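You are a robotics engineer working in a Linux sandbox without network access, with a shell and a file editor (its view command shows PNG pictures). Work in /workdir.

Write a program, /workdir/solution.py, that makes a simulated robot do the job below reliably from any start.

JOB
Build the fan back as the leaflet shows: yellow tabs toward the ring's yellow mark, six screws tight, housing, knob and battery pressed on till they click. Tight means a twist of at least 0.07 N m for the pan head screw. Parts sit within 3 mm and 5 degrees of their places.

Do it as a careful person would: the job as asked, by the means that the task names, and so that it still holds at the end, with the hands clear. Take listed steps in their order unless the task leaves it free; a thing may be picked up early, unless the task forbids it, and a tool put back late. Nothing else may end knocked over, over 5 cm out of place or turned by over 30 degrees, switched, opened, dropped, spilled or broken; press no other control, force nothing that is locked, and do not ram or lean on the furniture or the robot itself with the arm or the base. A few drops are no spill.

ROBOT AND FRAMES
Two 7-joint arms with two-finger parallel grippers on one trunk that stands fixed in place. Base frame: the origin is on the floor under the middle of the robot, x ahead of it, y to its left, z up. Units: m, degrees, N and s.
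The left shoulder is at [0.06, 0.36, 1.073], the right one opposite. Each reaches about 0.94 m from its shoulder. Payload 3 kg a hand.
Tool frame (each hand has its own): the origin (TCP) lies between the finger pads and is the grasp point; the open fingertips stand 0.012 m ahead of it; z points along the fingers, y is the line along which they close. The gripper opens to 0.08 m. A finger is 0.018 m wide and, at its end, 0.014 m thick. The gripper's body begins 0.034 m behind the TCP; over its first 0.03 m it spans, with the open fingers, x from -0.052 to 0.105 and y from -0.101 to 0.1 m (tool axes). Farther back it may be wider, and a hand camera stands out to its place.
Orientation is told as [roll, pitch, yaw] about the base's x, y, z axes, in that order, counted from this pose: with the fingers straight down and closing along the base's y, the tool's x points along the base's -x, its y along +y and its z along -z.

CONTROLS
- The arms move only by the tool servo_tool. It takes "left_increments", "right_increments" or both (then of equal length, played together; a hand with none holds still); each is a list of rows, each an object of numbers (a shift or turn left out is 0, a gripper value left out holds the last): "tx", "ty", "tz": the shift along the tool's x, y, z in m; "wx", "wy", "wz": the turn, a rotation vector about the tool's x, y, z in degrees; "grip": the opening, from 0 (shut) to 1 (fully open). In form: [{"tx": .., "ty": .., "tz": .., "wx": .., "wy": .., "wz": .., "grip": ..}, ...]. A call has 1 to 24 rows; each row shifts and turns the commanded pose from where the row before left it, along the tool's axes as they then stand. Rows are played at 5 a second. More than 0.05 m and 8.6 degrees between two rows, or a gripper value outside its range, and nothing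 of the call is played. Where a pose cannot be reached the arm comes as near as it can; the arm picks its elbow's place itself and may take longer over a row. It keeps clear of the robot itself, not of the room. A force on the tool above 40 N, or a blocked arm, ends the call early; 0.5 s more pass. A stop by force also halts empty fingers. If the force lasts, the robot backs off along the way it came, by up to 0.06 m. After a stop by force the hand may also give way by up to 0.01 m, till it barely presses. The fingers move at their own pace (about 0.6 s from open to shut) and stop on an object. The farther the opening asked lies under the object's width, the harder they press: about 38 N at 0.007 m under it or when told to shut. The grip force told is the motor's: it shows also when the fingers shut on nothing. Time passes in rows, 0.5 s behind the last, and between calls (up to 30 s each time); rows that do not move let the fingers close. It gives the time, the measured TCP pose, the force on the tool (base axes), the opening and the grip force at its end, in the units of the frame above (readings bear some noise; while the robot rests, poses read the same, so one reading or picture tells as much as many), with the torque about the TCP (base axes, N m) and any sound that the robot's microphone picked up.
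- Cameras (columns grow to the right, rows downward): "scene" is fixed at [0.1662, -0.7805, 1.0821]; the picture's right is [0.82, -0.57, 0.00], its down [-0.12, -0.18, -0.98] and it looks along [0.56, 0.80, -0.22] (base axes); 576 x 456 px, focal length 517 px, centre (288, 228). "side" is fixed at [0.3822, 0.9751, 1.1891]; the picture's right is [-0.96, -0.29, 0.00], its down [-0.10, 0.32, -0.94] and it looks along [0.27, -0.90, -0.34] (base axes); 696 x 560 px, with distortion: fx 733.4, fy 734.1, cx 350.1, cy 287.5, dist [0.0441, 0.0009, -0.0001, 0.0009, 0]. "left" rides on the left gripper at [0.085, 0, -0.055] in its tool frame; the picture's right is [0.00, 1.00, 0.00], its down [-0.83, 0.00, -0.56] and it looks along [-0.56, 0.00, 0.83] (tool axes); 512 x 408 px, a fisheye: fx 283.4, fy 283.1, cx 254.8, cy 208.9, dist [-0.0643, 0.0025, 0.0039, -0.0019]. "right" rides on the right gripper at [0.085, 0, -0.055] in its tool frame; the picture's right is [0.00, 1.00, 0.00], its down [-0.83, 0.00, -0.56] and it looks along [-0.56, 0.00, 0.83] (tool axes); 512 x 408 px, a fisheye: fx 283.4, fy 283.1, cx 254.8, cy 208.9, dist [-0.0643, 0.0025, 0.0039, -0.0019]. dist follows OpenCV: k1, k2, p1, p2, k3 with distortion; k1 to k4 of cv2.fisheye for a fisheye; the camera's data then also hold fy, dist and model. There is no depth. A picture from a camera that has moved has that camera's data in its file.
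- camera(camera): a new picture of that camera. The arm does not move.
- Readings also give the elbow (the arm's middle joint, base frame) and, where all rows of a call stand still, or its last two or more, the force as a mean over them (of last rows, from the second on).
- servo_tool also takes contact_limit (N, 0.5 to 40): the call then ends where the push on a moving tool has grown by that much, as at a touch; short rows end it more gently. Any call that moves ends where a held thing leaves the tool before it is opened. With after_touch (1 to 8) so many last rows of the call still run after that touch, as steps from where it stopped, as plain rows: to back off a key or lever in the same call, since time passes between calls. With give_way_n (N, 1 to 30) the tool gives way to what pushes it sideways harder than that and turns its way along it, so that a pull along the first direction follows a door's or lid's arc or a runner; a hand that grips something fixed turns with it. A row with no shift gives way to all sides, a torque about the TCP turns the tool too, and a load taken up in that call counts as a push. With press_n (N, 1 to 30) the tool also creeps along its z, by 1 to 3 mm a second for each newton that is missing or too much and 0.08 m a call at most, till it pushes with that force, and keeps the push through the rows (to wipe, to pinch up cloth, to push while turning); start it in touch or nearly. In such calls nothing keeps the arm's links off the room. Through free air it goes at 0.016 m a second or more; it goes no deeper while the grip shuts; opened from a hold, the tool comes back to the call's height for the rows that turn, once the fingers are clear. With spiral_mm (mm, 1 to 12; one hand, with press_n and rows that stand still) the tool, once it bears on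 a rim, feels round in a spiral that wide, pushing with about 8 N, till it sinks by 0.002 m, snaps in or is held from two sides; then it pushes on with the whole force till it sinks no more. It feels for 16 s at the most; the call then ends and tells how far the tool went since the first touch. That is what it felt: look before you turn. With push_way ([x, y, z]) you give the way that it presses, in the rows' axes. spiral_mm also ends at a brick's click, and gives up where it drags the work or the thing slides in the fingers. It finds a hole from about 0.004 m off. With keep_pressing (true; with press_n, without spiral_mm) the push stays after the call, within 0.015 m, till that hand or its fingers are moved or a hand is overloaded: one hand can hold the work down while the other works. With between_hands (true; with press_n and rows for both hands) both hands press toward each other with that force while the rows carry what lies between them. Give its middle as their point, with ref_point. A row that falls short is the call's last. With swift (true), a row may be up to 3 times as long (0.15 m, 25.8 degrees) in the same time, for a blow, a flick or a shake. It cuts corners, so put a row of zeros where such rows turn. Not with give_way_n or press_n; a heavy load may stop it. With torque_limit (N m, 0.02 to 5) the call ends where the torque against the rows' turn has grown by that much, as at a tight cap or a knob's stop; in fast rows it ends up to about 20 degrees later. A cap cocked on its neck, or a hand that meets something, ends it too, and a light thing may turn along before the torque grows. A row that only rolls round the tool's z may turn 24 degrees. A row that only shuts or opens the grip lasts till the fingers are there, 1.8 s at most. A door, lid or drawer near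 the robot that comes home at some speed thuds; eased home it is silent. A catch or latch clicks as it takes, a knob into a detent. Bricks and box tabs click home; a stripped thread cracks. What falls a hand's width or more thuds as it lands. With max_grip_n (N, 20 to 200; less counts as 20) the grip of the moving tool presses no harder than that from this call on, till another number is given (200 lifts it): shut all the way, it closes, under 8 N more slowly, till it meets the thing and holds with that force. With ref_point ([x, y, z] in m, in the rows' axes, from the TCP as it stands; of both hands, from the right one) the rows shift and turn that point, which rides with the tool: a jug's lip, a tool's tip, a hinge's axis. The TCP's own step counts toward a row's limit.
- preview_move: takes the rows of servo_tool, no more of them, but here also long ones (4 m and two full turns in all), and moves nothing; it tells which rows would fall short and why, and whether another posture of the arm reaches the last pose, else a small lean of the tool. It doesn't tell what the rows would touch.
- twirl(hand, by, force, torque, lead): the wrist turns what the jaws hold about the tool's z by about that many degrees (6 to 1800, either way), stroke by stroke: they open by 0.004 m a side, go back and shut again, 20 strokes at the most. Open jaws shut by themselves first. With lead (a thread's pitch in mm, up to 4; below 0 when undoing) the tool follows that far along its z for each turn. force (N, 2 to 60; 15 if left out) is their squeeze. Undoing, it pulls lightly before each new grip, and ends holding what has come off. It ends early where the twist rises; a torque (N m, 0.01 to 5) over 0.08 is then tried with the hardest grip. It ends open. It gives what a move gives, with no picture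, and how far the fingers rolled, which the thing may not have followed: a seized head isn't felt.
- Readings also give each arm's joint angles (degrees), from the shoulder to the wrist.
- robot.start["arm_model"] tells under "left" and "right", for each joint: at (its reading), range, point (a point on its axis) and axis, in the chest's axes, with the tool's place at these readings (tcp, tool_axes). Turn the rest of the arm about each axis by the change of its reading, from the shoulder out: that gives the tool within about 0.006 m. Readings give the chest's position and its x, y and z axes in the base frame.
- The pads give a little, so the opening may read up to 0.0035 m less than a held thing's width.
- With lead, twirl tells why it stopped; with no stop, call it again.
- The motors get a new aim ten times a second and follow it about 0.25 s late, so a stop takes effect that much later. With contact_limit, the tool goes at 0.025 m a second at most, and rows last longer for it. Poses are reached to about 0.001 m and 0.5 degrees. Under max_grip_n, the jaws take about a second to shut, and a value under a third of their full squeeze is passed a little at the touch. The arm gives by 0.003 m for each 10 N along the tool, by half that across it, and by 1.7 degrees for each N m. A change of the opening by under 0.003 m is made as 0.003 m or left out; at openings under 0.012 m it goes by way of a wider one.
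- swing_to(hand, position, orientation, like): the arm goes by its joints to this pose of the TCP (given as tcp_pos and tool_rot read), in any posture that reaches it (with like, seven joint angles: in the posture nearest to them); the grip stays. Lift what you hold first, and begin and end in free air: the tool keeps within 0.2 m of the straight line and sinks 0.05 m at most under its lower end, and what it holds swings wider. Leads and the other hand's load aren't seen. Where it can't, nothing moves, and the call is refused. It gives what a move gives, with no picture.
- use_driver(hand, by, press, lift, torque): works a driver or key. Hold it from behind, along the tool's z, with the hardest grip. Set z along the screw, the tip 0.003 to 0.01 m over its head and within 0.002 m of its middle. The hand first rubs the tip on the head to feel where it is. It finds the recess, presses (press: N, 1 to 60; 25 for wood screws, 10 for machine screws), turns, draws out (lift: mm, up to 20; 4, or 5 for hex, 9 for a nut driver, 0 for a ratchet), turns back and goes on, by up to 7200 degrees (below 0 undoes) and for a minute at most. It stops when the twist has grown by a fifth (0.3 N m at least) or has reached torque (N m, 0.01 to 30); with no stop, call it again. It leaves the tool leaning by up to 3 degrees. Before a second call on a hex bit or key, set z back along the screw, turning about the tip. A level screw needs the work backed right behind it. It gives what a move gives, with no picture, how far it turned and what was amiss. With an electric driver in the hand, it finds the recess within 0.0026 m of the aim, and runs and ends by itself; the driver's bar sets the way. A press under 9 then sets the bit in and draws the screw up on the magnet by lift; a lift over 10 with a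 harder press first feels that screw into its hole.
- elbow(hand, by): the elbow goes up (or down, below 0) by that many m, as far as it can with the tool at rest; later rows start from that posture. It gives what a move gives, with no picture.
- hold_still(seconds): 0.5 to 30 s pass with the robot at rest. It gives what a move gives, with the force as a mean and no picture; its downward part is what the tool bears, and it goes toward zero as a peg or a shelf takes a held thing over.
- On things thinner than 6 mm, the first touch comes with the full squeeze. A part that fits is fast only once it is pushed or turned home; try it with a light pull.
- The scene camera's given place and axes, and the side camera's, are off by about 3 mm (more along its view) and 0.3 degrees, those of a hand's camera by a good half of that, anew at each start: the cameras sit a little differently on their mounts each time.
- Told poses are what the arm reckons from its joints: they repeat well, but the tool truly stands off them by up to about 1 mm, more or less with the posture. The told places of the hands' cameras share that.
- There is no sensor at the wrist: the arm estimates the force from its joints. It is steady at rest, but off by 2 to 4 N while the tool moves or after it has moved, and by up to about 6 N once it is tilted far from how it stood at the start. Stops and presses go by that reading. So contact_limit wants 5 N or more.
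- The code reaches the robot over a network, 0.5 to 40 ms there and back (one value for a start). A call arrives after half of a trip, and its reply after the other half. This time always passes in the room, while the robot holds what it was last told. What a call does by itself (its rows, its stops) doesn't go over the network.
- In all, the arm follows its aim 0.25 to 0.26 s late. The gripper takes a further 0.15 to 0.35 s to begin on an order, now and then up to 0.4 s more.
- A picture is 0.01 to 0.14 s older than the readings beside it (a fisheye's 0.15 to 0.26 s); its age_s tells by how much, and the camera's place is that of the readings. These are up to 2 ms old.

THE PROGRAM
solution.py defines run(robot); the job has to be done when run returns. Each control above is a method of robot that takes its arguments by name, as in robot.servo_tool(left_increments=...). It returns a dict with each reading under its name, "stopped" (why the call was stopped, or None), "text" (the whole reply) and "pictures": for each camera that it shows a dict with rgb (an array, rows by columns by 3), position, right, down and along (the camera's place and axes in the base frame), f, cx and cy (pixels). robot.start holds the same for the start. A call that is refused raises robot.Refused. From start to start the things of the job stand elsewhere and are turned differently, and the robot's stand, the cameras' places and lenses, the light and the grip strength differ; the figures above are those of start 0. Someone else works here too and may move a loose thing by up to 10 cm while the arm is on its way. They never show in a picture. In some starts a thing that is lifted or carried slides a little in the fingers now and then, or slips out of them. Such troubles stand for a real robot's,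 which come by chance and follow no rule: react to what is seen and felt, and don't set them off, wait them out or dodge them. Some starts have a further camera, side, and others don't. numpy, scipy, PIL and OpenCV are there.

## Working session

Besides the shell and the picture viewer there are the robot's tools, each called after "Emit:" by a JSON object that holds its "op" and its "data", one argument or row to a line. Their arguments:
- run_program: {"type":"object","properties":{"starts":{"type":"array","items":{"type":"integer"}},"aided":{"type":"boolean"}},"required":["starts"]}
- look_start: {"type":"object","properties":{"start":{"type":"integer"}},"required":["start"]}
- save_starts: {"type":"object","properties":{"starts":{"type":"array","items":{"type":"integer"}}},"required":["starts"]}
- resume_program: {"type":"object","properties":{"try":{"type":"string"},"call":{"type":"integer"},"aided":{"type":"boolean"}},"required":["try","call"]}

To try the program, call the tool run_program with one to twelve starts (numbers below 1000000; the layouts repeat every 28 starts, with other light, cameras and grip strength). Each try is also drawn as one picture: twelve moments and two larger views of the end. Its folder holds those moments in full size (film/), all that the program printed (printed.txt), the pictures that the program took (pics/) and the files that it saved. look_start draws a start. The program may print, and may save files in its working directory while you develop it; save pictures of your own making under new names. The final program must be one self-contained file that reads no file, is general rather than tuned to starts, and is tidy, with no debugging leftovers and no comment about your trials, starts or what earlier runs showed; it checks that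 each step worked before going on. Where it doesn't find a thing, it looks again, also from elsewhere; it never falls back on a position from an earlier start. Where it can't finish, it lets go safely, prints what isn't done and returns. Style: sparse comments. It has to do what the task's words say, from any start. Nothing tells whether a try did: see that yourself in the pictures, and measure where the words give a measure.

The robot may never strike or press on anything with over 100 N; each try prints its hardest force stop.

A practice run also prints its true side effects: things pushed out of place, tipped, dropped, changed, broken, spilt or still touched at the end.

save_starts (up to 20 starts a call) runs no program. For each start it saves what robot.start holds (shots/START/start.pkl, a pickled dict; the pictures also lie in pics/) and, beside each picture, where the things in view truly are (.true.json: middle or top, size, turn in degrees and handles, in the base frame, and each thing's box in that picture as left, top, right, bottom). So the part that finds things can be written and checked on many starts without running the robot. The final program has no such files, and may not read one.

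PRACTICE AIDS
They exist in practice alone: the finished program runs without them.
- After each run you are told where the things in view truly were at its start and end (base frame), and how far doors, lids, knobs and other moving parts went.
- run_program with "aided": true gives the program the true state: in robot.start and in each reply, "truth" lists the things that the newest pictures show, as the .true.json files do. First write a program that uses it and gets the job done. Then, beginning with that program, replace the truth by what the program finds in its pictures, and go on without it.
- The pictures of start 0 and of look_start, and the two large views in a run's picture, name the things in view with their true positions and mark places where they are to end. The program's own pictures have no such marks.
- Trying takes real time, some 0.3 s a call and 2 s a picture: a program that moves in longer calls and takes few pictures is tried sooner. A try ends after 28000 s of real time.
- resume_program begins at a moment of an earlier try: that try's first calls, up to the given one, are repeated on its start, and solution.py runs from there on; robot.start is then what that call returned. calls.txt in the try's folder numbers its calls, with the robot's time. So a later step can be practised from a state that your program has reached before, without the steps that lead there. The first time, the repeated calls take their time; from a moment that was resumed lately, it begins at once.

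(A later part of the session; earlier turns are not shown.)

View /workdir/v/m_scene.png

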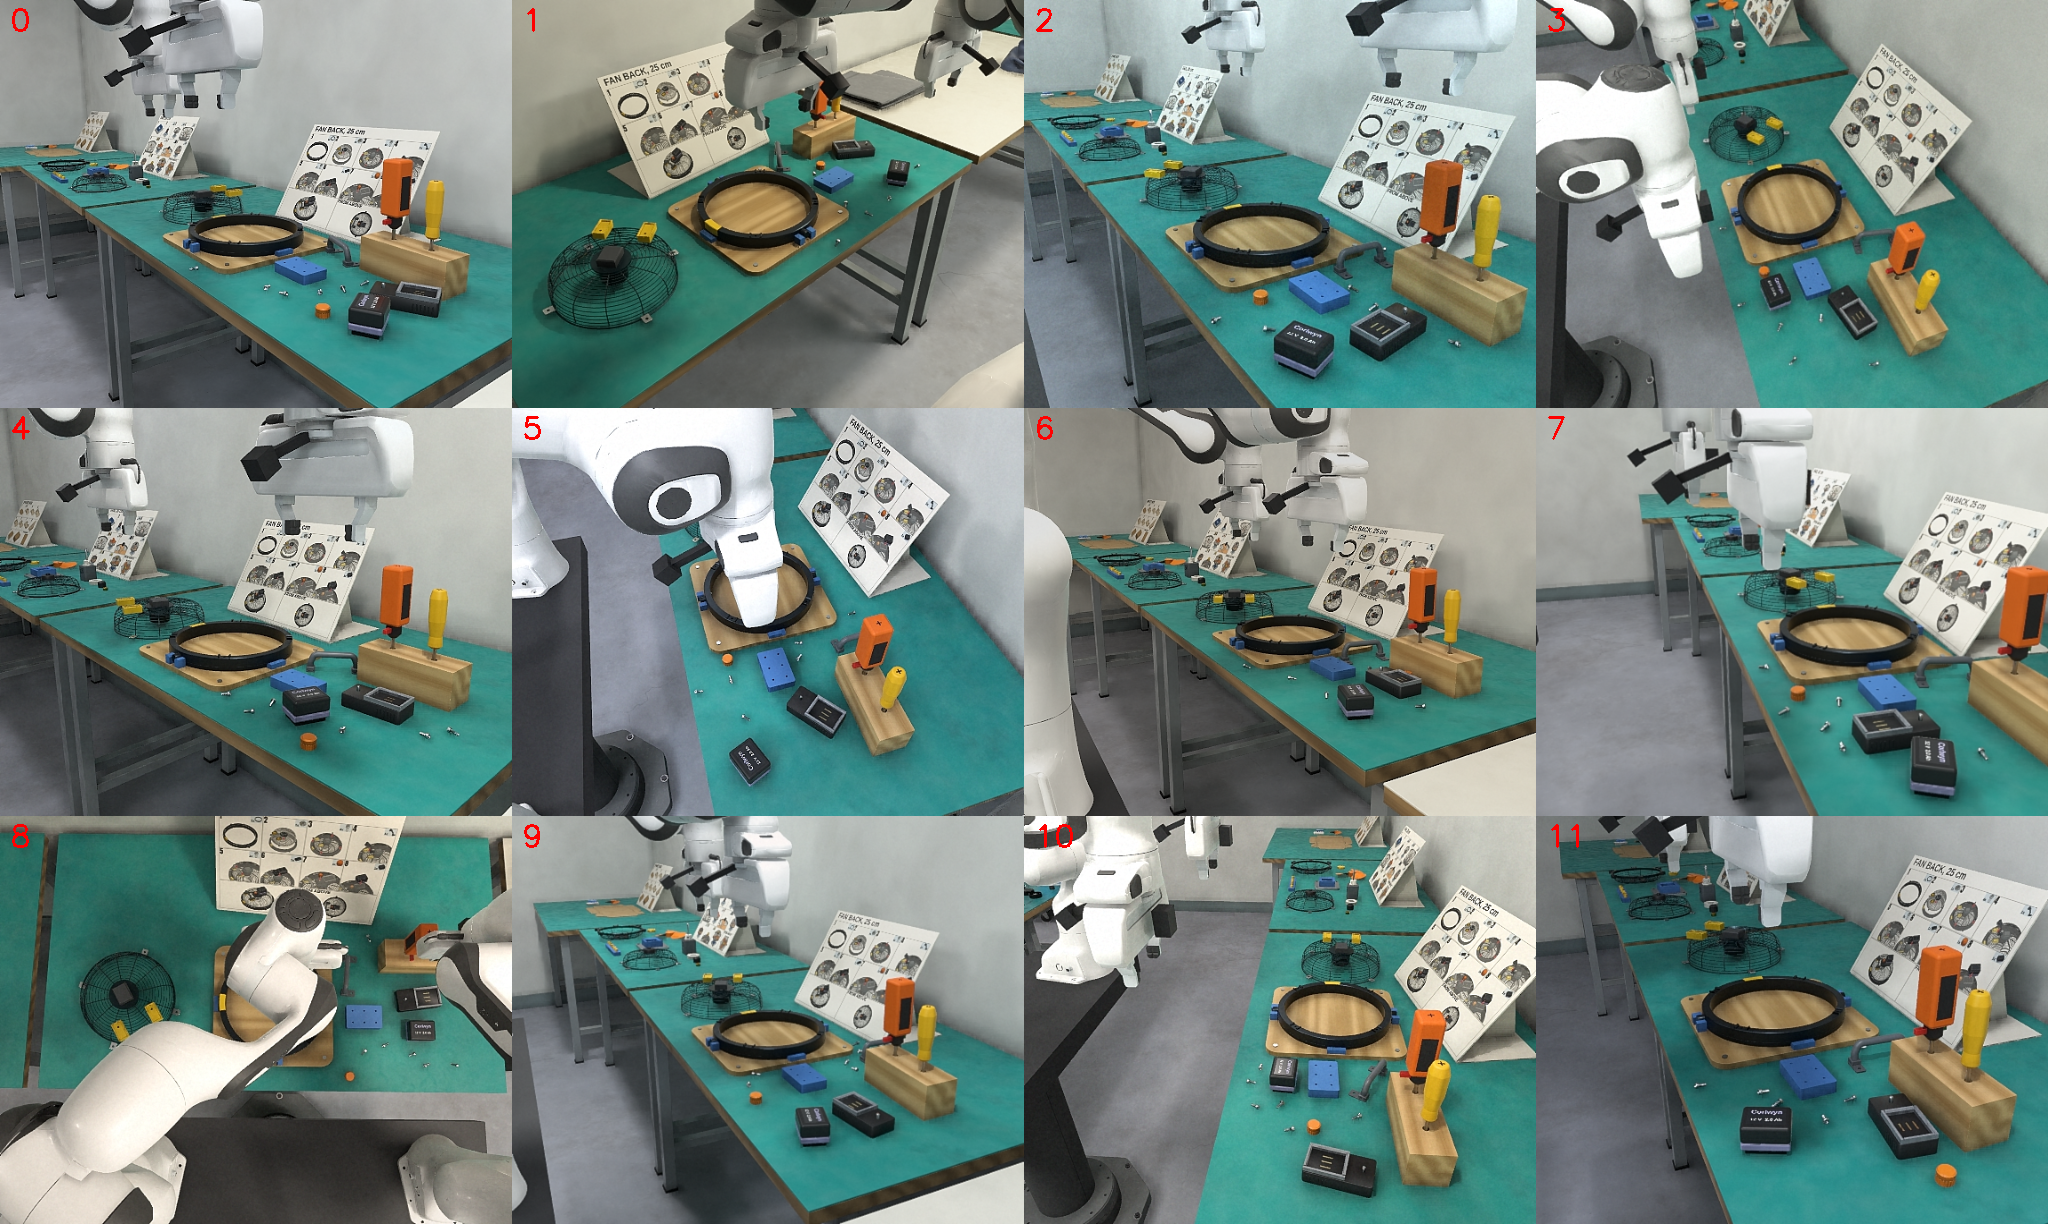

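```bash
cd /workdir && cat > tr.py <<'E'
import pickle, json, glob
def truth(s):
    th={}
    for f in sorted(glob.glob(f'/workdir/shots/{s}/pics/*.true.json')):
        for t in json.load(open(f))['things']:
            th[(t['name'],tuple(t.get('centre',t.get('top',[0]))))]=t
    return [th[k] for k in sorted(th)]
E
python3 -c "
import pickle, json, glob
from tr import *
for s in range(28):
    d=pickle.load(open(f'shots/{s}/start.pkl','rb'))
    th=truth(s)
    print('==',s,len(d['pictures']), d['left_tcp_pos'],d['right_tcp_pos'],d['chest position'][2],end=' ')
    for t in th:
        if 'pan head' in t['name']: continue
        print(t['name'].split()[-1][:5] if 'elec' not in t['name'] else 'ELEC',' '.join('%.0f'%(1000*x) for x in t['centre']),t.get('yaw'),t.get('tilt') or '', {a:b for a,b in t.items() if a not in ('name','centre','size','yaw','tilt','foot_top_z','box')} or '',end=';')
    print(' S',' '.join('%.0f,%.0f'%(t['centre'][0]*1000,t['centre'][1]*1000)+('' if t['tilt'] in(79,80) else '!%d'%t['tilt']) for t in th if 'pan head' in t['name']))
"
```

```text
== 0 4 [0.5676, 0.1518, 1.062] [0.4646, -0.2445, 1.0849] 1.0731 housi 779 -341 766 -62.0  ;guard 808 411 787 -180.0  ;ELEC 879 -233 909 -90.0  ;knob 639 -291 758 11.0  ;ring 755 100 778 -90.0  ;handl 865 -112 773 -21.0  ;batte 666 -363 772 30.0  ; S 567,10 632,-154 638,-191 696,-225 737,-242 788,-244
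== 1 4 [0.545, 0.1848, 1.1151] [0.5511, -0.3155, 1.0212] 1.073 housi 788 -343 766 57.0  ;screw 880 -366 851 -90.0 1 ;guard 781 404 787 130.0  ;ELEC 879 -283 909 -90.0  ;ELEC 880 -283 805 None  {'moves': 'turns', 'axis': [-0.01, 0.0, 1.0], 'pivot': [0.88, -0.283, 0.756], 'now': -0.0, 'shut_open': [0.0, 360.0]};knob 797 -216 758 2.0  ;ring 755 50 778 -90.0  ;handl 896 -170 773 -131.0  ;batte 619 -311 772 118.0  ;o 874 -283 858 None  {'moves': 'slides', 'axis': [-1.0, 0.0, -0.01], 'now': 0.005, 'shut_open': [-0.005, 0.005]}; S 559,2 578,-135 585,-227 621,-404 638,-126 788,-180
== 2 4 [0.6242, 0.2376, 1.086] [0.6008, -0.2865, 1.1056] 1.0729 housi 593 -279 766 -171.0  ;screw 730 -316 851 -90.0 1 ;guard 604 462 787 -51.0  ;ELEC 729 -233 909 -90.0  ;ELEC 730 -233 805 None  {'moves': 'turns', 'axis': [-0.01, 0.0, 1.0], 'pivot': [0.73, -0.233, 0.756], 'now': -0.0, 'shut_open': [0.0, 360.0]};leafl 943 38 883 -94.0  ;knob 487 -99 758 -105.0  ;ring 605 100 778 -90.0  ;handl 706 -98 773 -94.0  ;batte 456 -263 772 -66.0  ;o 724 -233 858 None  {'moves': 'slides', 'axis': [-1.0, 0.0, -0.01], 'now': 0.005, 'shut_open': [-0.005, 0.005]}; S 403,-112 456,-176 624,-212 637,-151 657,-340
== 3 4 [0.5544, 0.1486, 1.0453] [0.4783, -0.2818, 1.0531] 1.073 housi 775 -345 766 -80.0  ;guard 728 336 787 124.0  ;ELEC 879 -333 909 -90.0  ;knob 628 -181 758 -46.0  ;ring 755 0 778 -90.0  ;handl 914 -194 773 -102.0  ;batte 633 -250 772 -87.0  ;o 874 -333 858 None  {'moves': 'slides', 'axis': [-1.0, 0.0, -0.01], 'now': 0.005, 'shut_open': [-0.005, 0.005]}; S 557,-242 568,-13 618,-322 620,-400 709,-332 770,-460
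== 4 4 [0.5973, 0.1995, 1.0381] [0.5774, -0.3478, 1.0728] 1.073 housi 812 -284 766 -85.0  ;screw 930 -316 851 -90.0 1 ;guard 804 403 787 -17.0  ;ELEC 929 -233 909 -90.0  ;knob 635 -288 758 -5.0  ;ring 805 100 778 -90.0  ;handl 899 -116 773 41.0  ;batte 699 -224 772 -21.0  ;o 924 -233 858 None  {'moves': 'slides', 'axis': [-1.0, 0.0, -0.01], 'now': 0.005, 'shut_open': [-0.005, 0.005]}; S 642,-149 656,-68 692,-151 710,-292 789,-385 829,-411
== 5 4 [0.6108, 0.2097, 1.0098] [0.4953, -0.217, 1.1093] 1.0731 housi 622 -256 766 -53.0  ;screw 730 -316 851 -90.0 1 ;guard 585 438 787 -5.0  ;ELEC 729 -233 909 -90.0  ;leafl 940 224 883 -84.0  ;knob 480 -80 758 -40.0  ;ring 605 100 778 -90.0  ;handl 777 -109 773 94.0  ;batte 467 -322 772 112.0  ;o 724 -233 858 None  {'moves': 'slides', 'axis': [-1.0, 0.0, -0.01], 'now': 0.005, 'shut_open': [-0.005, 0.005]}; S 404,-137 476,-127 484,-225 637,-116 648,-78 803,-31
== 6 4 [0.5938, 0.1222, 1.0295] [0.5542, -0.27, 1.05] 1.0729 housi 730 -268 766 -90.0  ;screw 830 -316 851 -90.0 1 ;guard 712 454 787 65.0  ;ELEC 829 -233 909 -90.0  ;ELEC 830 -233 805 None  {'moves': 'turns', 'axis': [-0.01, 0.0, 1.0], 'pivot': [0.83, -0.233, 0.756], 'now': -0.0, 'shut_open': [0.0, 360.0]};knob 783 -248 758 83.0  ;ring 705 100 778 -90.0  ;handl 788 -102 773 -100.0  ;batte 589 -333 772 -110.0  ;o 824 -233 858 None  {'moves': 'slides', 'axis': [-1.0, 0.0, -0.01], 'now': 0.005, 'shut_open': [-0.005, 0.005]}; S 526,-21 577,-132 586,-247 660,-267 708,-372 757,-158
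== 7 4 [0.5192, 0.1957, 1.0446] [0.545, -0.2624, 1.033] 1.073 housi 737 -242 766 178.0  ;screw 930 -316 851 -90.0 1 ;guard 781 436 787 113.0  ;ELEC 929 -233 909 -90.0  ;ELEC 930 -233 805 None  {'moves': 'turns', 'axis': [-0.01, 0.0, 1.0], 'pivot': [0.93, -0.233, 0.756], 'now': -0.0, 'shut_open': [0.0, 360.0]};knob 642 -92 758 35.0  ;ring 805 100 778 -90.0  ;handl 905 -110 773 -105.0  ;batte 734 -343 772 -119.0  ;o 924 -233 858 None  {'moves': 'slides', 'axis': [-1.0, 0.0, -0.01], 'now': 0.005, 'shut_open': [-0.005, 0.005]}; S 606,-133 614,32 651,-192 657,-244 697,-130 828,-314
== 8 4 [0.4834, 0.0348, 1.0393] [0.5151, -0.3255, 1.0073] 1.073 housi 474 -326 766 -83.0  ;screw 580 -366 851 -90.0 1 ;guard 468 426 787 30.0  ;ELEC 579 -283 909 -90.0  ;ELEC 580 -283 805 None  {'moves': 'turns', 'axis': [-0.01, 0.0, 1.0], 'pivot': [0.58, -0.283, 0.756], 'now': -0.0, 'shut_open': [0.0, 360.0]};knob 273 -146 758 27.0  ;ring 455 50 778 -90.0  ;handl 537 -150 773 -95.0  ;batte 389 -326 772 -90.0  ;o 574 -283 858 None  {'moves': 'slides', 'axis': [-1.0, 0.0, -0.01], 'now': 0.005, 'shut_open': [-0.005, 0.005]}; S 305,-418 305,-347 330,-309 335,-185 355,-242 639,-206
== 9 4 [0.5946, 0.1142, 1.0674] [0.5334, -0.302, 1.099] 1.0728 housi 693 -424 766 99.0  ;screw 830 -416 851 -90.0 1 ;guard 701 322 787 -114.0  ;ELEC 829 -333 909 -90.0  ;ELEC 830 -333 805 None  {'moves': 'turns', 'axis': [-0.01, 0.0, 1.0], 'pivot': [0.83, -0.333, 0.756], 'now': -0.0, 'shut_open': [0.0, 360.0]};knob 549 -274 758 90.0  ;ring 705 0 778 -90.0  ;handl 901 -204 773 -93.0  ;batte 583 -434 772 -109.0  ;o 824 -333 858 None  {'moves': 'slides', 'axis': [-1.0, 0.0, -0.01], 'now': 0.005, 'shut_open': [-0.005, 0.005]}; S 565,-201 598,-163 804,-231 874,-155 888,-107
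== 10 4 [0.5179, 0.1178, 1.1116] [0.4951, -0.2542, 1.0617] 1.0731 housi 796 -360 766 167.0  ;guard 838 415 787 -93.0  ;knob 756 -267 758 -104.0  ;ring 805 100 778 -90.0  ;handl 868 -133 773 149.0  ;batte 696 -144 772 -94.0  ; S 629,-147 644,-97 645,-216 692,-210 713,-271 835,-232
== 11 4 [0.4943, 0.2437, 1.049] [0.497, -0.2414, 1.0776] 1.073 housi 692 -251 766 -98.0  ;screw 780 -266 851 -90.0 1 ;guard 689 539 787 -43.0  ;ELEC 779 -183 909 -90.0  ;ELEC 780 -183 805 None  {'moves': 'turns', 'axis': [-0.01, 0.0, 1.0], 'pivot': [0.78, -0.183, 0.756], 'now': -0.0, 'shut_open': [0.0, 360.0]};knob 690 -354 758 -128.0  ;ring 655 150 778 -90.0  ;handl 765 -76 773 -93.0  ;batte 514 -209 772 -24.0  ;o 774 -183 858 None  {'moves': 'slides', 'axis': [-1.0, 0.0, -0.01], 'now': 0.005, 'shut_open': [-0.005, 0.005]}; S 465,-39 550,-92 558,-130 607,-191 662,-160
== 12 4 [0.5976, 0.1586, 1.0924] [0.4773, -0.2713, 1.0618] 1.073 housi 775 -435 766 98.0  ;guard 794 410 787 3.0  ;ELEC 879 -283 909 -90.0  ;knob 660 -159 758 125.0  ;ring 755 50 778 -90.0  ;handl 633 -417 773 139.0  ;batte 617 -270 772 -115.0  ;o 874 -283 858 None  {'moves': 'slides', 'axis': [-1.0, 0.0, -0.01], 'now': 0.005, 'shut_open': [-0.005, 0.005]}; S 565,-161 615,-155 742,-315 896,-177
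== 13 4 [0.6039, 0.1711, 1.0963] [0.4909, -0.2731, 1.0533] 1.0732 housi 771 -273 766 -95.0  ;screw 880 -316 851 -90.0 1 ;guard 799 456 787 -74.0  ;ELEC 879 -233 909 -90.0  ;knob 671 -208 758 -102.0  ;ring 755 100 778 -90.0  ;handl 892 -88 773 78.0  ;batte 647 -405 772 100.0  ;o 874 -233 858 None  {'moves': 'slides', 'axis': [-1.0, 0.0, -0.01], 'now': 0.005, 'shut_open': [-0.005, 0.005]}; S 584,-173 586,-254 605,-87 643,-113
== 14 4 [0.6378, 0.1265, 1.0298] [0.4494, -0.2768, 1.07] 1.0731 housi 576 -352 766 93.0  ;screw 680 -366 851 -90.0 1 ;guard 577 420 787 -63.0  ;ELEC 679 -283 909 -90.0  ;leafl 863 9 883 -98.0  ;knob 596 -236 758 -60.0  ;ring 555 50 778 -90.0  ;handl 661 -182 773 -90.0  ;batte 408 -265 772 -163.0  ;o 674 -283 858 None  {'moves': 'slides', 'axis': [-1.0, 0.0, -0.01], 'now': 0.005, 'shut_open': [-0.005, 0.005]}; S 383,-126 398,-174 478,-250 490,-334 587,-124 681,-131
== 15 4 [0.6168, 0.2613, 1.0973] [0.4887, -0.2352, 1.0526] 1.0731 housi 608 -179 766 -89.0  ;screw 730 -216 851 -90.0 1 ;guard 602 585 787 15.0  ;ELEC 729 -133 909 -90.0  ;ELEC 730 -133 805 None  {'moves': 'turns', 'axis': [-0.01, 0.0, 1.0], 'pivot': [0.73, -0.133, 0.756], 'now': -0.0, 'shut_open': [0.0, 360.0]};knob 505 10 758 78.0  ;ring 605 200 778 -90.0  ;handl 654 -15 773 163.0  ;batte 483 -90 772 -46.0  ;o 724 -133 858 None  {'moves': 'slides', 'axis': [-1.0, 0.0, -0.01], 'now': 0.005, 'shut_open': [-0.005, 0.005]}; S 439,-228 518,-207 594,-275 613,-306 722,8 794,32
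== 16 4 [0.5414, 0.1471, 1.0836] [0.536, -0.3223, 1.1013] 1.0732 housi 670 -370 766 -7.0  ;screw 830 -316 851 -90.0 1 ;guard 742 452 787 -91.0  ;ELEC 829 -233 909 -90.0  ;ELEC 830 -233 805 None  {'moves': 'turns', 'axis': [-0.01, 0.0, 1.0], 'pivot': [0.83, -0.233, 0.756], 'now': -0.0, 'shut_open': [0.0, 360.0]};knob 771 -69 758 -85.0  ;ring 705 100 778 -90.0  ;handl 928 -113 773 83.0  ;batte 578 -102 772 -137.0  ;o 824 -233 858 None  {'moves': 'slides', 'axis': [-1.0, 0.0, -0.01], 'now': 0.005, 'shut_open': [-0.005, 0.005]}; S 520,-320 527,-181 539,-278 618,-242 701,-211 739,-121
== 17 4 [0.6341, 0.1093, 1.019] [0.5555, -0.3198, 1.0474] 1.0729 housi 566 -350 766 -106.0  ;screw 680 -366 851 -90.0 1 ;guard 524 420 787 9.0  ;ELEC 679 -283 909 -90.0  ;ELEC 680 -283 805 None  {'moves': 'turns', 'axis': [-0.01, 0.0, 1.0], 'pivot': [0.68, -0.283, 0.756], 'now': -0.0, 'shut_open': [0.0, 360.0]};knob 373 -328 758 162.0  ;ring 555 50 778 -90.0  ;handl 630 -156 773 -131.0  ;batte 439 -162 772 81.0  ;o 674 -283 858 None  {'moves': 'slides', 'axis': [-1.0, 0.0, -0.01], 'now': 0.005, 'shut_open': [-0.005, 0.005]}; S 398,-286 461,-345 488,-253 601,-239 728,-139 740,-38
== 18 4 [0.6722, 0.1523, 1.1066] [0.5546, -0.3646, 1.1] 1.0729 housi 660 -402 766 -85.0  ;screw 780 -416 851 -90.0 1 ;guard 702 404 787 163.0  ;ELEC 779 -333 909 -90.0  ;ELEC 780 -333 805 None  {'moves': 'turns', 'axis': [-0.01, 0.0, 1.0], 'pivot': [0.78, -0.333, 0.756], 'now': -0.0, 'shut_open': [0.0, 360.0]};knob 856 -59 758 -166.0  ;ring 655 0 778 -90.0  ;handl 736 -223 773 -86.0  ;batte 570 -388 772 151.0  ;o 774 -333 858 None  {'moves': 'slides', 'axis': [-1.0, 0.0, -0.01], 'now': 0.005, 'shut_open': [-0.005, 0.005]}; S 464,-190 471,-295 481,-333 504,-200 508,-294 846,-167
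== 19 4 [0.5647, 0.2079, 1.0345] [0.606, -0.3358, 1.0599] 1.0729 housi 719 -263 766 -84.0  ;screw 830 -316 851 -90.0 1 ;guard 694 422 787 -127.0  ;ELEC 829 -233 909 -90.0  ;ELEC 830 -233 805 None  {'moves': 'turns', 'axis': [-0.01, 0.0, 1.0], 'pivot': [0.83, -0.233, 0.756], 'now': -0.0, 'shut_open': [0.0, 360.0]};knob 529 -226 758 -112.0  ;ring 705 100 778 -90.0  ;handl 791 -124 773 -90.0  ;batte 598 -342 772 -92.0  ;o 824 -233 858 None  {'moves': 'slides', 'axis': [-1.0, 0.0, -0.01], 'now': 0.005, 'shut_open': [-0.005, 0.005]}; S 585,-272 617,-177 766,-177 771,-72 869,-80
== 20 4 [0.4084, 0.0427, 1.1012] [0.4559, -0.4919, 1.1064] 1.0731 housi 646 -512 766 63.0  ;screw 780 -466 851 -90.0 1 ;guard 656 285 787 -129.0  ;ELEC 779 -383 909 -90.0  ;knob 554 -271 758 95.0  ;ring 655 -50 778 -90.0  ;handl 737 -293 773 -86.0  ;batte 541 -403 772 131.0  ;o 774 -383 858 None  {'moves': 'slides', 'axis': [-1.0, 0.0, -0.01], 'now': 0.005, 'shut_open': [-0.005, 0.005]}; S 460,-197 472,-428 481,-254 498,-289 829,-298
== 21 4 [0.6345, 0.1583, 1.1147] [0.5265, -0.3338, 1.0116] 1.073 housi 626 -308 766 -104.0  ;screw 730 -316 851 -90.0 1 ;guard 644 405 787 2.0  ;ELEC 729 -233 909 -90.0  ;ELEC 730 -233 805 None  {'moves': 'turns', 'axis': [-0.01, 0.0, 1.0], 'pivot': [0.73, -0.233, 0.756], 'now': -0.0, 'shut_open': [0.0, 360.0]};knob 506 -203 758 -30.0  ;ring 605 100 778 -90.0  ;handl 685 -124 773 -84.0  ;batte 502 -327 772 70.0  ;o 724 -233 858 None  {'moves': 'slides', 'axis': [-1.0, 0.0, -0.01], 'now': 0.005, 'shut_open': [-0.005, 0.005]}; S 436,-244 455,-63!180 485,-121 507,-160 662,-172 769,-142
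== 22 4 [0.5625, -0.0, 1.0989] [0.3768, -0.4005, 1.0583] 1.0729 housi 739 -387 766 -105.0  ;guard 663 342 787 61.0  ;knob 558 -355 758 77.0  ;ring 705 0 778 -90.0  ;handl 810 -198 773 -89.0  ;batte 644 -368 772 -175.0  ; S 531,-420 531,-227 581,-433 598,-266 656,-163!180 751,-265
== 23 4 [0.5438, 0.197, 1.0609] [0.637, -0.2873, 1.0566] 1.0731 housi 654 -373 766 75.0  ;screw 730 -316 851 -90.0 1 ;guard 640 508 787 26.0  ;ELEC 729 -233 909 -90.0  ;ELEC 730 -233 805 None  {'moves': 'turns', 'axis': [-0.01, 0.0, 1.0], 'pivot': [0.73, -0.233, 0.756], 'now': -0.0, 'shut_open': [0.0, 360.0]};knob 447 -233 758 52.0  ;ring 605 100 778 -90.0  ;handl 677 -92 773 -89.0  ;batte 636 -227 772 -163.0  ;o 724 -233 858 None  {'moves': 'slides', 'axis': [-1.0, 0.0, -0.01], 'now': 0.005, 'shut_open': [-0.005, 0.005]}; S 468,-114 496,-188 559,-270 573,-305 727,-147 771,-121
== 24 4 [0.5915, 0.0306, 1.078] [0.407, -0.4627, 1.097] 1.0732 housi 689 -512 766 128.0  ;screw 780 -466 851 -90.0 1 ;guard 699 237 787 -5.0  ;ELEC 779 -383 909 -90.0  ;knob 460 -343 758 128.0  ;ring 655 -50 778 -90.0  ;handl 806 -280 773 52.0  ;batte 570 -489 772 -100.0  ;o 774 -383 858 None  {'moves': 'slides', 'axis': [-1.0, 0.0, -0.01], 'now': 0.005, 'shut_open': [-0.005, 0.005]}; S 468,-186 526,-349 561,-269 605,-214 628,-375 713,-367
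== 25 4 [0.5982, 0.1797, 1.037] [0.4477, -0.2884, 1.0601] 1.0728 housi 783 -326 766 171.0  ;guard 754 380 787 -27.0  ;knob 832 -201 758 -102.0  ;ring 755 0 778 -90.0  ;handl 648 -366 773 -125.0  ;batte 900 -226 772 162.0  ; S 626,-240 642,-452 739,-453 758,-397 779,-432 830,-256
== 26 4 [0.5008, 0.1207, 1.0424] [0.5137, -0.2841, 1.0862] 1.0732 housi 694 -248 766 -89.0  ;screw 780 -316 851 -90.0 1 ;guard 642 505 787 -92.0  ;ELEC 779 -233 909 -90.0  ;ELEC 780 -233 805 None  {'moves': 'turns', 'axis': [-0.01, 0.0, 1.0], 'pivot': [0.78, -0.233, 0.756], 'now': -0.0, 'shut_open': [0.0, 360.0]};knob 599 -259 758 26.0  ;ring 655 100 778 -90.0  ;handl 753 -121 773 103.0  ;batte 501 -250 772 -88.0  ;o 774 -233 858 None  {'moves': 'slides', 'axis': [-1.0, 0.0, -0.01], 'now': 0.005, 'shut_open': [-0.005, 0.005]}; S 457,-62 485,-113 522,-153 556,-126 590,-311 631,-334
== 27 4 [0.5501, 0.1934, 1.11] [0.4268, -0.3194, 1.0968] 1.0732 housi 742 -434 766 95.0  ;guard 847 448 787 -72.0  ;knob 887 -172 758 111.0  ;ring 755 50 778 -90.0  ;handl 636 -198 773 0.0  ;batte 601 -336 772 -79.0  ; S 565,-252 586,-143 704,-268 780,-149 804,-342 846,-132
```

```bash
cd /workdir && mkdir -p src && cat > src/base0.py <<'E'
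import numpy as np, cv2, pickle, time
from scipy.spatial.transform import Rotation as Rot
R0 = np.diag([-1.0, 1.0, -1.0])
def rpy(r=0, p=0, y=0):
    return Rot.from_euler('xyz', [r, p, y], degrees=True).as_matrix() @ R0
def to_rpy(R):
    return Rot.from_matrix(R @ R0).as_euler('xyz', degrees=True)
class B:
    def __init__(s, robot):
        s.r = robot; s.last = robot.start; s.n = 0
    def pose(s, h):
        return np.array(s.last[h + '_tcp_pos']), rpy(*s.last[h + '_tool_rot'])
    def call(s, name, **k):
        t=time.time()
        o = getattr(s.r, name)(**k)
        if 'left_tcp_pos' in o: s.last = o
        return o
    def move(s, h, p=None, R=None, grip=None, step=0.045, ang=8.0, show=True, **k):
        p0, Ra = s.pose(h)
        p = p0 if p is None else np.array(p, float)
        R = Ra if R is None else R
        w = Rot.from_matrix(Ra.T @ R).as_rotvec()
        n = int(max(1, np.ceil(np.linalg.norm(p - p0) / step), np.ceil(np.degrees(np.linalg.norm(w)) / ang)))
        rows = []
        for i in range(n):
            Ri = Ra @ Rot.from_rotvec(w * i / n).as_matrix()
            t = Ri.T @ (p - p0) / n
            d = dict(zip(('tx', 'ty', 'tz', 'wx', 'wy', 'wz'), map(float, [*t, *np.degrees(w / n)])))
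            if grip is not None: d['grip'] = grip
            rows.append(d)
        for i in range(0, n, 24):
            o = s.call('servo_tool', **{h + '_increments': rows[i:i + 24]}, **k)
            if o['stopped']: break
        if show: print(h, 'aim', np.round(p, 4), np.round(to_rpy(R), 1), 'got', o[h + '_tcp_pos'], o[h + '_tool_rot'], 'F', o[h + '_contact_force'], 'w', o[h + '_width'], o['stopped'], 't', o['clock'], list(o.get('pictures', {})))
        return o
    def snap(s, c, name=None):
        o = s.call('camera', camera=c)
        p = o['pictures'][c]
        s.n += 1
        pickle.dump({k: v for k, v in o.items()}, open('%s.pkl' % (name or 's%03d_%s' % (s.n, c)), 'wb'))
        return p
    def look(s, h, target, dist, R, name=None):
        cam = np.array([0.085, 0, -0.055]); al = np.array([-0.56, 0, 0.83])
        al = Rot.from_rotvec([0, np.radians(8), 0]).apply(al)
        s.move(h, np.array(target) - R @ (cam + al * dist), R)
        s.call('hold_still', seconds=0.5)
        return s.snap(h, name)
E
cat src/base0.py > solution.py; cat >> solution.py <<'E'
def run(robot):
    b = B(robot)
    print([a for a in dir(robot) if not a.startswith('_')])
    print(robot.start['truth'])
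    o = b.move('left', [0.65, 0.1, 1.05], rpy(0, -25, 0))
    print(o['text']); print(o.keys())
    L = np.array([0.943, 0.038, 0.883])
    b.look('left', L, 0.30, rpy(0, -25, 0), 'leaf0')
    for i, dy in enumerate([0.12, 0.04, -0.04, -0.12]):
        for j, (dx, dz) in enumerate([(0.045, 0.07), (0.0, 0.0), (-0.045, -0.07)]):
            b.look('left', L + [dx, dy, dz], 0.17, rpy(0, -22, 0), 'leaf_%d%d' % (j, i))
    b.move('left', [0.65, 0.1, 1.05], rpy(0, 0, 0))
    b.look('left', [0.605, 0.1, 0.78], 0.28, rpy(0, 26, 0), 'ring0')
    for i, a in enumerate([45, 135, 225, 315, 90, 180]):
        a = np.radians(a)
        b.look('left', [0.605 + .12 * np.cos(a), 0.1 + .12 * np.sin(a), 0.785], 0.14, rpy(0, 20, 0), 'ring_%d' % i)
    b.move('left', [0.6, 0.3, 1.0], rpy(0, 20, 0))
    b.look('left', [0.604, 0.462, 0.79], 0.24, rpy(0, 26, 0), 'guard0')
    b.look('left', [0.604, 0.462, 0.79], 0.19, rpy(0, 0, 0), 'guard1')
    b.look('left', [0.604, 0.462, 0.79], 0.19, rpy(0, 0, -90), 'guard2')
    b.look('left', [0.604, 0.462, 0.79], 0.19, rpy(0, 0, 60), 'guard3')
    b.look('right', [0.55, -0.2, 0.76], 0.35, rpy(0, 26, 0), 'parts0')
    b.look('right', [0.593, -0.279, 0.783], 0.13, rpy(0, 20, 0), 'hous0')
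    b.look('right', [0.456, -0.263, 0.79], 0.13, rpy(0, 10, 0), 'bat0')
    b.look('right', [0.487, -0.099, 0.76], 0.13, rpy(0, 10, 0), 'knob0')
    b.look('right', [0.456, -0.176, 0.755], 0.13, rpy(0, 10, 0), 'screw0')
    b.look('right', [0.56, -0.14, 0.77], 0.14, rpy(0, 20, 0), 'block0')
    b.move('right', [0.56, -0.14, 0.9], rpy(0, 0, 0))
    b.look('right', [0.729, -0.233, 0.88], 0.22, rpy(0, -25, 0), 'drv0')
    b.move('right', [0.56, -0.14, 1.05], rpy(0, 0, 0))
    b.look('right', [0.706, -0.098, 0.78], 0.17, rpy(0, 10, 0), 'handle0')
    b.move('right', [0.56, -0.1, 1.05], rpy(0, 0, 0))
    b.look('right', [0.729, -0.233, 0.96], 0.15, rpy(0, 0, 0), 'drv1')
E
```

```text
(no output)
```

Emit:
{"op": "run_program", "data": {
  "starts": [2],
  "aided": true
}}

```text
start 2: the program ran to its end; ended at 97 s after 105 calls; force stops 1, the hardest at 72 N; side effects: none; picture: runs/003_start2/film.png
truly, at the start (base frame, m): domed wire guard middle [0.604, 0.462, 0.787], turned -51.0 degrees; short carry handle middle [0.706, -0.098, 0.773], turned -94.0 degrees; pan head screw middle [0.637, -0.151, 0.753], turned -16.0 degrees; pan head screw middle [0.403, -0.112, 0.754], turned 26.0 degrees; pan head screw middle [0.456, -0.176, 0.754], turned -32.0 degrees; pan head screw middle [0.657, -0.34, 0.754], turned 94.0 degrees; pan head screw middle [0.624, -0.212, 0.753], turned -116.0 degrees; control housing middle [0.593, -0.279, 0.766], turned -171.0 degrees; ribbed speed knob middle [0.487, -0.099, 0.758], turned -105.0 degrees; small battery middle [0.456, -0.263, 0.772], turned -66.0 degrees; electric cross screwdriver middle [0.729, -0.233, 0.909], turned -90.0 degrees; cross screwdriver middle [0.73, -0.316, 0.851], turned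 -90.0 degrees; way bar (green end pushed in: it drives in; red: o middle [0.724, -0.233, 0.858], slid to 0.005 (shut -0.005, open 0.005); electric cross screwdriver shaft middle [0.73, -0.233, 0.805], turned to -0.0 degrees (shut 0.0, open 360.0); rim ring middle [0.605, 0.1, 0.778], turned -90.0 degrees; leaflet middle [0.943, 0.038, 0.883], turned -94.0 degrees
truly, at the end (base frame, m): domed wire guard middle [0.604, 0.462, 0.787], turned -51.0 degrees; short carry handle middle [0.706, -0.098, 0.773], turned -94.0 degrees; pan head screw middle [0.637, -0.151, 0.753], turned -16.0 degrees; pan head screw middle [0.403, -0.112, 0.754], turned 26.0 degrees; pan head screw middle [0.788, -0.058, 0.754], turned 135.0 degrees; pan head screw middle [0.456, -0.176, 0.754], turned -32.0 degrees; pan head screw middle [0.657, -0.34, 0.754], turned 94.0 degrees; pan head screw middle [0.624, -0.212, 0.753], turned -116.0 degrees; control housing middle [0.593, -0.279, 0.766], turned -171.0 degrees; ribbed speed knob middle [0.487, -0.099, 0.758], turned -105.0 degrees; small battery middle [0.456, -0.263, 0.772], turned -66.0 degrees; electric cross screwdriver middle [0.731, -0.234, 0.909], turned -90.0 degrees; way bar (green end pushed in: it drives in; red: o middle [0.726, -0.233, 0.859], slid to 0.005 (shut -0.005, open 0.005); cross screwdriver middle [0.73, -0.316, 0.851], turned -90.0 degrees; electric cross screwdriver shaft middle [0.73, -0.233, 0.805], turned to -0.0 degrees (shut 0.0, open 360.0); rim ring middle [0.605, 0.1, 0.778], turned -90.0 degrees
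truly, parts that move: way bar (green end pushed in: it drives in; red: o slides from -5 (shut) to 5 (open) mm: 5 at the start, 5 to 5 on the way, 5 at the end; electric cross screwdriver shaft turns from 0 (shut) to 360 (open) degrees: -0 at the start, -0 to -0 on the way, -0 at the end
.8, 0.2] F [1.5, 1.1, -1.3] w 0.08 None t 53.9 []
left aim [0.6 0.3 1. ] [ 0. 20.  0.] got [0.5999, 0.301, 1.001] [0.0, 19.9, 0.1] F [0.3, -0.8, -1.6] w 0.08 None t 56.6 []
left aim [0.6563 0.462  0.9436] [ 0. 26.  0.] got [0.6572, 0.4609, 0.943] [-0.1, 26.1, -0.2] F [-1.0, 1.1, -1.5] w 0.08 None t 57.9 []
left aim [0.6056 0.462  0.906 ] [0. 0. 0.] got [0.6052, 0.4635, 0.9058] [-0.2, 0.1, 0.2] F [-0.5, -0.7, 0.7] w 0.08 None t 61.0 []
left aim [0.604  0.4604 0.906 ] [  0.   0. -90.] got [0.6036, 0.4601, 0.9066] [0.1, 0.0, -90.3] F [0.6, -1.0, 0.3] w 0.08 None t 65.0 []
left aim [0.6048 0.4634 0.906 ] [ 0.  0. 60.] got [0.6049, 0.4641, 0.906] [0.2, 0.2, 60.0] F [-0.1, -1.0, 0.2] w 0.08 None t 70.3 []
right aim [ 0.6022 -0.2     1.0237] [ 0. 26.  0.] got [0.6026, -0.1997, 1.0232] [-0.1, 26.0, -0.1] F [-0.3, 0.4, 2.7] w 0.08 None t 72.8 []
right aim [ 0.6404 -0.279   0.8317] [ 0. 20.  0.] got [0.6291, -0.2558, 0.8885] [0.1, 22.1, 0.0] F [-1.3, 2.3, 1.3] w 0.08 stopped in row 5 (right hand): the force on the tool passed its limit at 72 N (the readings are from after the stop); the commanded pose is now the measured one t 75.3 []
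right aim [ 0.4943 -0.263   0.8462] [ 0. 10.  0.] got [0.4938, -0.2631, 0.8464] [0.1, 9.7, 0.3] F [-1.0, 1.8, 1.1] w 0.08 None t 77.8 []
right aim [ 0.5253 -0.099   0.8162] [ 0. 10.  0.] got [0.5253, -0.0999, 0.8158] [-0.1, 10.0, 0.1] F [-0.8, -0.2, 2.2] w 0.08 None t 80.2 []
right aim [ 0.4943 -0.176   0.8112] [ 0. 10.  0.] got [0.4945, -0.1764, 0.812] [0.2, 9.8, -0.2] F [0.7, 0.2, 1.3] w 0.08 None t 82.1 []
right aim [ 0.6064 -0.14    0.8287] [ 0. 20.  0.] got [0.6065, -0.1395, 0.8285] [0.0, 20.4, -0.1] F [-0.7, 1.1, 1.1] w 0.08 None t 84.3 []
right aim [ 0.56 -0.14  0.9 ] [0. 0. 0.] got [0.5601, -0.1396, 0.9002] [-0.2, -0.2, 0.1] F [-2.5, 1.3, -0.3] w 0.08 None t 86.4 []
right aim [ 0.6581 -0.233   1.0047] [  0. -25.   0.] got [0.659, -0.2333, 1.0051] [0.0, -24.6, -0.1] F [-1.6, -0.6, 0.4] w 0.08 None t 87.8 []
right aim [ 0.56 -0.14  1.05] [0. 0. 0.] got [0.5603, -0.1399, 1.0494] [0.1, -0.4, 0.0] F [0.1, 1.1, -0.2] w 0.08 None t 90.1 []
right aim [ 0.7332 -0.098   0.8747] [ 0. 10.  0.] got [0.7314, -0.0973, 0.8744] [0.0, 10.5, 0.2] F [0.4, 0.5, -0.4] w 0.08 None t 91.8 []
right aim [ 0.56 -0.1   1.05] [0. 0. 0.] got [0.5601, -0.1, 1.0496] [0.0, -0.2, -0.2] F [0.1, -0.2, 0.8] w 0.08 None t 94.7 []
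right aim [ 0.7481 -0.233   1.04  ] [0. 0. 0.] got [0.7487, -0.2327, 1.0399] [0.1, 0.1, -0.1] F [-0.2, -1.2, -0.3] w 0.08 None t 96.4 []
```

```bash
cd /workdir; ls runs/003_start2 | tr '\n' ' '; head -c 6500 runs/003_start2/printed.txt | cut -c1-1500; head -12 runs/003_start2/calls.txt | cut -c1-300
cat > mont.py <<'E'
import sys,pickle,cv2,numpy as np,glob,os
def load(f):
    d=pickle.load(open(f,'rb'))
    return list(d['pictures'].values())[0] if 'pictures' in d else d
def mont(files,out,cols=3,scale=1.0,rot=False,crop=None):
    ims=[]
    for f in files:
        im=load(f)['rgb'][:,:,::-1] if f.endswith('pkl') else cv2.imread(f)
        if crop: im=im[crop[1]:crop[3],crop[0]:crop[2]]
        if rot: im=im[::-1,::-1]
        im=cv2.resize(np.ascontiguousarray(im),None,fx=scale,fy=scale,interpolation=cv2.INTER_CUBIC)
        cv2.putText(im,os.path.basename(f)[:-4],(5,15),0,0.5,(0,0,255),1)
        ims.append(im)
    h=max(i.shape[0] for i in ims); w=max(i.shape[1] for i in ims)
    ims=[cv2.copyMakeBorder(i,0,h-i.shape[0],0,w-i.shape[1],0) for i in ims]
    while len(ims)%cols: ims.append(ims[0]*0)
    cv2.imwrite(out,np.vstack([np.hstack(ims[i:i+cols]) for i in range(0,len(ims),cols)]))
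E
python3 -c "
from mont import *
r='runs/003_start2/'
mont([r+'leaf_%d%d.pkl'%(j,i) for j in range(3) for i in range(4)],'v/a.png',4,1,True)
"
```

```text
bat0.pkl block0.pkl calls.txt drv0.pkl drv1.pkl film film.png guard0.pkl guard1.pkl guard2.pkl guard3.pkl handle0.pkl hous0.pkl knob0.pkl leaf0.pkl leaf_00.pkl leaf_01.pkl leaf_02.pkl leaf_03.pkl leaf_10.pkl leaf_11.pkl leaf_12.pkl leaf_13.pkl leaf_20.pkl leaf_21.pkl leaf_22.pkl leaf_23.pkl parts0.pkl pics printed.txt ring0.pkl ring_0.pkl ring_1.pkl ring_2.pkl ring_3.pkl ring_4.pkl ring_5.pkl screw0.pkl solution.py ['Refused', 'start']
[{'name': 'domed wire guard', 'centre': [0.604, 0.462, 0.787], 'size': [0.241, 0.241, 0.074], 'yaw': -51.0, 'tilt': 0, 'foot_top_z': [0.75, 0.824]}, {'name': 'short carry handle', 'centre': [0.706, -0.098, 0.773], 'size': [0.04, 0.112, 0.046], 'yaw': -94.0, 'tilt': 0, 'foot_top_z': [0.75, 0.796]}, {'name': 'pan head screw', 'centre': [0.637, -0.151, 0.753], 'size': [0.009, 0.009, 0.018], 'yaw': -16.0, 'tilt': 80, 'foot_top_z': [0.746, 0.761]}, {'name': 'pan head screw', 'centre': [0.403, -0.112, 0.754], 'size': [0.009, 0.009, 0.018], 'yaw': 26.0, 'tilt': 79, 'foot_top_z': [0.747, 0.76]}, {'name': 'pan head screw', 'centre': [0.456, -0.176, 0.754], 'size': [0.009, 0.009, 0.018], 'yaw': -32.0, 'tilt': 79, 'foot_top_z': [0.747, 0.76]}, {'name': 'pan head screw', 'centre': [0.657, -0.34, 0.754], 'size': [0.009, 0.009, 0.018], 'yaw': 94.0, 'tilt': 79, 'foot_top_z': [0.747, 0.76]}, {'name': 'pan head screw', 'centre': [0.624, -0.212, 0.753], 'size': [0.009, 0.009, 0.018], 'yaw': -116.0, 'tilt': 80, 'foot_top_z': [0.746, 0.761]}, {'name': 'control housing', 'centre': [0.593, -0.279, 0.766], 'size': [0.11, 0.056, 0.033], 'yaw': -171.0, 'tilt': 0, 'foot_top_z': [0.75, 0.783]}, {'name': 'ribbed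 speed knob', 'centre': [0.487, -0.099, 0.758], 'size': [0.024, 0.023, 0.017], 'yaw': -105.0, 'tilt': 0, 'foot_top_z': [0.75, 0.767]}, {'name': 'small battery', 'centre': [0.456, -0.263, 0.772], 'size': [0.065, 0.051, 0.044], 'yaw': -66.0, 'tilt': 0, 'foot_top_z': [0.75, 0.794]}, {'name': 'electr
left aim [0.65 0.1  1.05] [  0. -25.   0.] got [0.65, 0.1003, 1.05] [0.1, -24.8, 0.2] F [-1.3, -0.1, 0.8] w 0.08 None t 1.4 []
clock: 1.4
left_tcp_pos: [0.65, 0.1003, 1.05]
left_tool_rot: [0.1, -24.8, 0.2]
left_contact_force: [-1.3, -0.1, 0.8]
left_wrist_torque: [-0.23, 0.04, 0.15]
left_width: 0.08
left_gripper_force: 0.0
left_joint angles: [16.9, 8.8, 8.2, 117.8, -21.7, 32.6, 41.2]
left_elbow: [0.18, 0.3109, 1.3732]
right_tcp_pos: [0.6008, -0.2864, 1.1057]
right_tool_rot: [0.0, -0.1, 0.0]
right_contact_force: [0.3, -0.5, 0.4]
right_wrist_torque: [-0.01, 0.12, 0.05]
right_width: 0.08
right_gripper_force: 0.1
right_joint angles: [4.8, -1.8, 3.0, 115.5, 0.1, 66.2, 7.7]
right_elbow: [0.132, -0.3501, 1.3911]
left joints allow a turn about the tool's z of: [250.0, -80.0]
chest position: [0.0, 0.0001, 1.0729]
chest axes: [[1.0, 0.0, 0.0], [0.0, 1.0, -0.0001], [0.0, 0.0001, 1.0]]
dict_keys(['stopped', 'text', 'clock', 'left_tcp_pos', 'left_tool_rot', 'left_contact_force', 'left_wrist_torque', 'left_width', 'left_gripper_force', 'left_joint angles', 'left_elbow', 'right_tcp_pos', 'right_tool_rot', 'right_contact_force', 'right_wrist_torque', 'right_width', 'right_gripper_force', 'right_joint angles', 'right_elbow', "left joints allow a turn about the tool's z of", 'chest position', 'chest axes', 'truth', 'pictures'])
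left aim [0.8098 0.038  1.0581] [  0. -25.   0.] got [0.8098, 0.037, 1.058] [0.0, -24.7, -0.4] F [-1.2, -1.0, 0.1] w 0.08 None t 2.8 []
left aim [0.9609 0.158  1.0477] [  0. -22.   0.] got [0.8864, 0.0989, 1.0533] [-0.2, -23.8, 0.1] F [-0.6, -1.2, 0.3] w 0.08 None t 5.5 []
left aim [0.9159 0.158  0.9777] [  0. -22.   0.] got [0.9034, 0.1394, 1.0027] [0.0, -22.4, 0.0] F [-0.8, -2.1, 0.6] w 0.08 None t 7.6 []
left aim [0.8709 0.158  0.9077] [  0. -22.   0.] got [0.8709, 0.1578, 0.9073] [0.0, -22.0, 0.0] F [-0.9, -1.6, 0.4] w 0.08 None t 10.1 []
left aim [0.9609 0.078  1.0477] [  0. -22.   0.] got [0.9032, 0.1291, 0.9599] [-0.2, -22.0, 0.0] F [-1.1, -0.3, 0.5] w 0.08 None t 12.2 []
left aim [0.9159 0.078  0.9777] [  0. -22.   0.] got [0.9026, 0.1274, 0.9597] [-0.2, -22.0, 0.0] F [0.0, -1.7, 0.4] w 0.08 None t 14.1 []
left aim [0.8709 0.078  0.9077] [  0. -22.   0.] got [0.8713, 0.0781, 0.9071] [-0.1, -21.8, 0.0] F [0.1, -0.5, 1.0] w 0.08 None t 17.0 []
left aim [ 0.9609 -0.002   1.0477] [  0. -22.   0.] got [0.884, 0.0673, 0.928] [0.0, -22.1, -0.1] F [-0.8, -0.2, 1.2] w 0.08 None t 19.2 []
left aim [ 0.9159 -0.002   0.9777] [  0. -22.   0.] got [0.8831, 0.0657, 0.9296] [0.1, -22.0, -0.1] F [-0.4, -0.7, 0.8] w 0.08 None t 21.7 []
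left aim [ 0.8709 -0.002   0.9077] [  0. -22.   0.] got [0.8794, 0.0555, 0.9263] [0.1, -22.2, -0.1] F [-1.2, -1.8, 1.9] w 0.08 None t 23.6 []
left aim [ 0.9609 -0.082   1.0477] [  0. -22.   0.] got [0.8786, 0.0547, 0.9274] [0.1, -22.1, -0.1] F [-1.0, -1.8, 1.3] w 0.08 None t 25.3 []
left aim [ 0.9159 -0.082   0.9777] [  0. -22.   0.] got [0.8784, 0.0532, 0.9282] [0.1, -22.1, -0.1] F [-0.3, -1.5, 1.6] w 0.08 None t 27.1 []
left aim [ 0.8709 -0.082   0.9077] [  0. -22.   0.] got [0.8774, 0.0507, 0.9273] [0.1, -22.1, -0.1] F [-0.1, -1.8, 1.7] w 0.08 None t 28.8 []
left aim [0.65 0.1  1.05] [0. 0. 0.] got [0.6505, 0.0992, 1.0495] [-0.1, 0.0, 0.2] F [-1.3, -0.5, -0.7] w 0.08 None t 32.7 []
left aim [0.6573 0.1    0.9737] [ 0. 26.  0.] got [0.6561, 0.1001, 0.9731] [0.2, 25.9, -0.2] F [-0.4, 0.9, -0.6] w 0.08 None t 34.8 []
left aim [0.7362 0.1849 0.8437] [ 0. 20.  0.] got [0.7354, 0.1851, 0.8434] [-0.2, 20.0, 0.0] F [0.6, -0.4, 0.8] w 0.08 None t 37.9 []
left aim [0.5665 0.1849 0.8437] [ 0. 20.  0.] got [0.568, 0.184, 0.8436] [-0.1, 20.2, 0.1] F [-1.1, 0.3, -0.9] w 0.08 None t 41.0 []
left aim [0.5665 0.0151 0.8437] [ 0. 20.  0.] got [0.5662, 0.0164, 0.8443] [-0.1, 20.1, 0.2] F [-1.2, 0.7, -1.1] w 0.08 None t 44.1 []
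left aim [0.7362 0.0151 0.8437] [ 0. 20.  0.] got [0.7135, 0.0142, 0.8433] [0.1, 20.0, -0.4] F [0.1, 1.3, -0.9] w 0.08 None t 47.8 []
left aim [0.6514 0.22   0.8437] [ 0. 20.  0.] got [0.6513, 0.2186, 0.8439] [0.0, 2
1 1.4 s servo_tool
2 2.8 s servo_tool
3 3.8 s hold_still
4 3.9 s camera
5 5.5 s servo_tool
6 6.5 s hold_still
7 6.5 s camera
8 7.6 s servo_tool
9 8.6 s hold_still
10 8.7 s camera
11 10.1 s servo_tool
12 11.1 s hold_still
```

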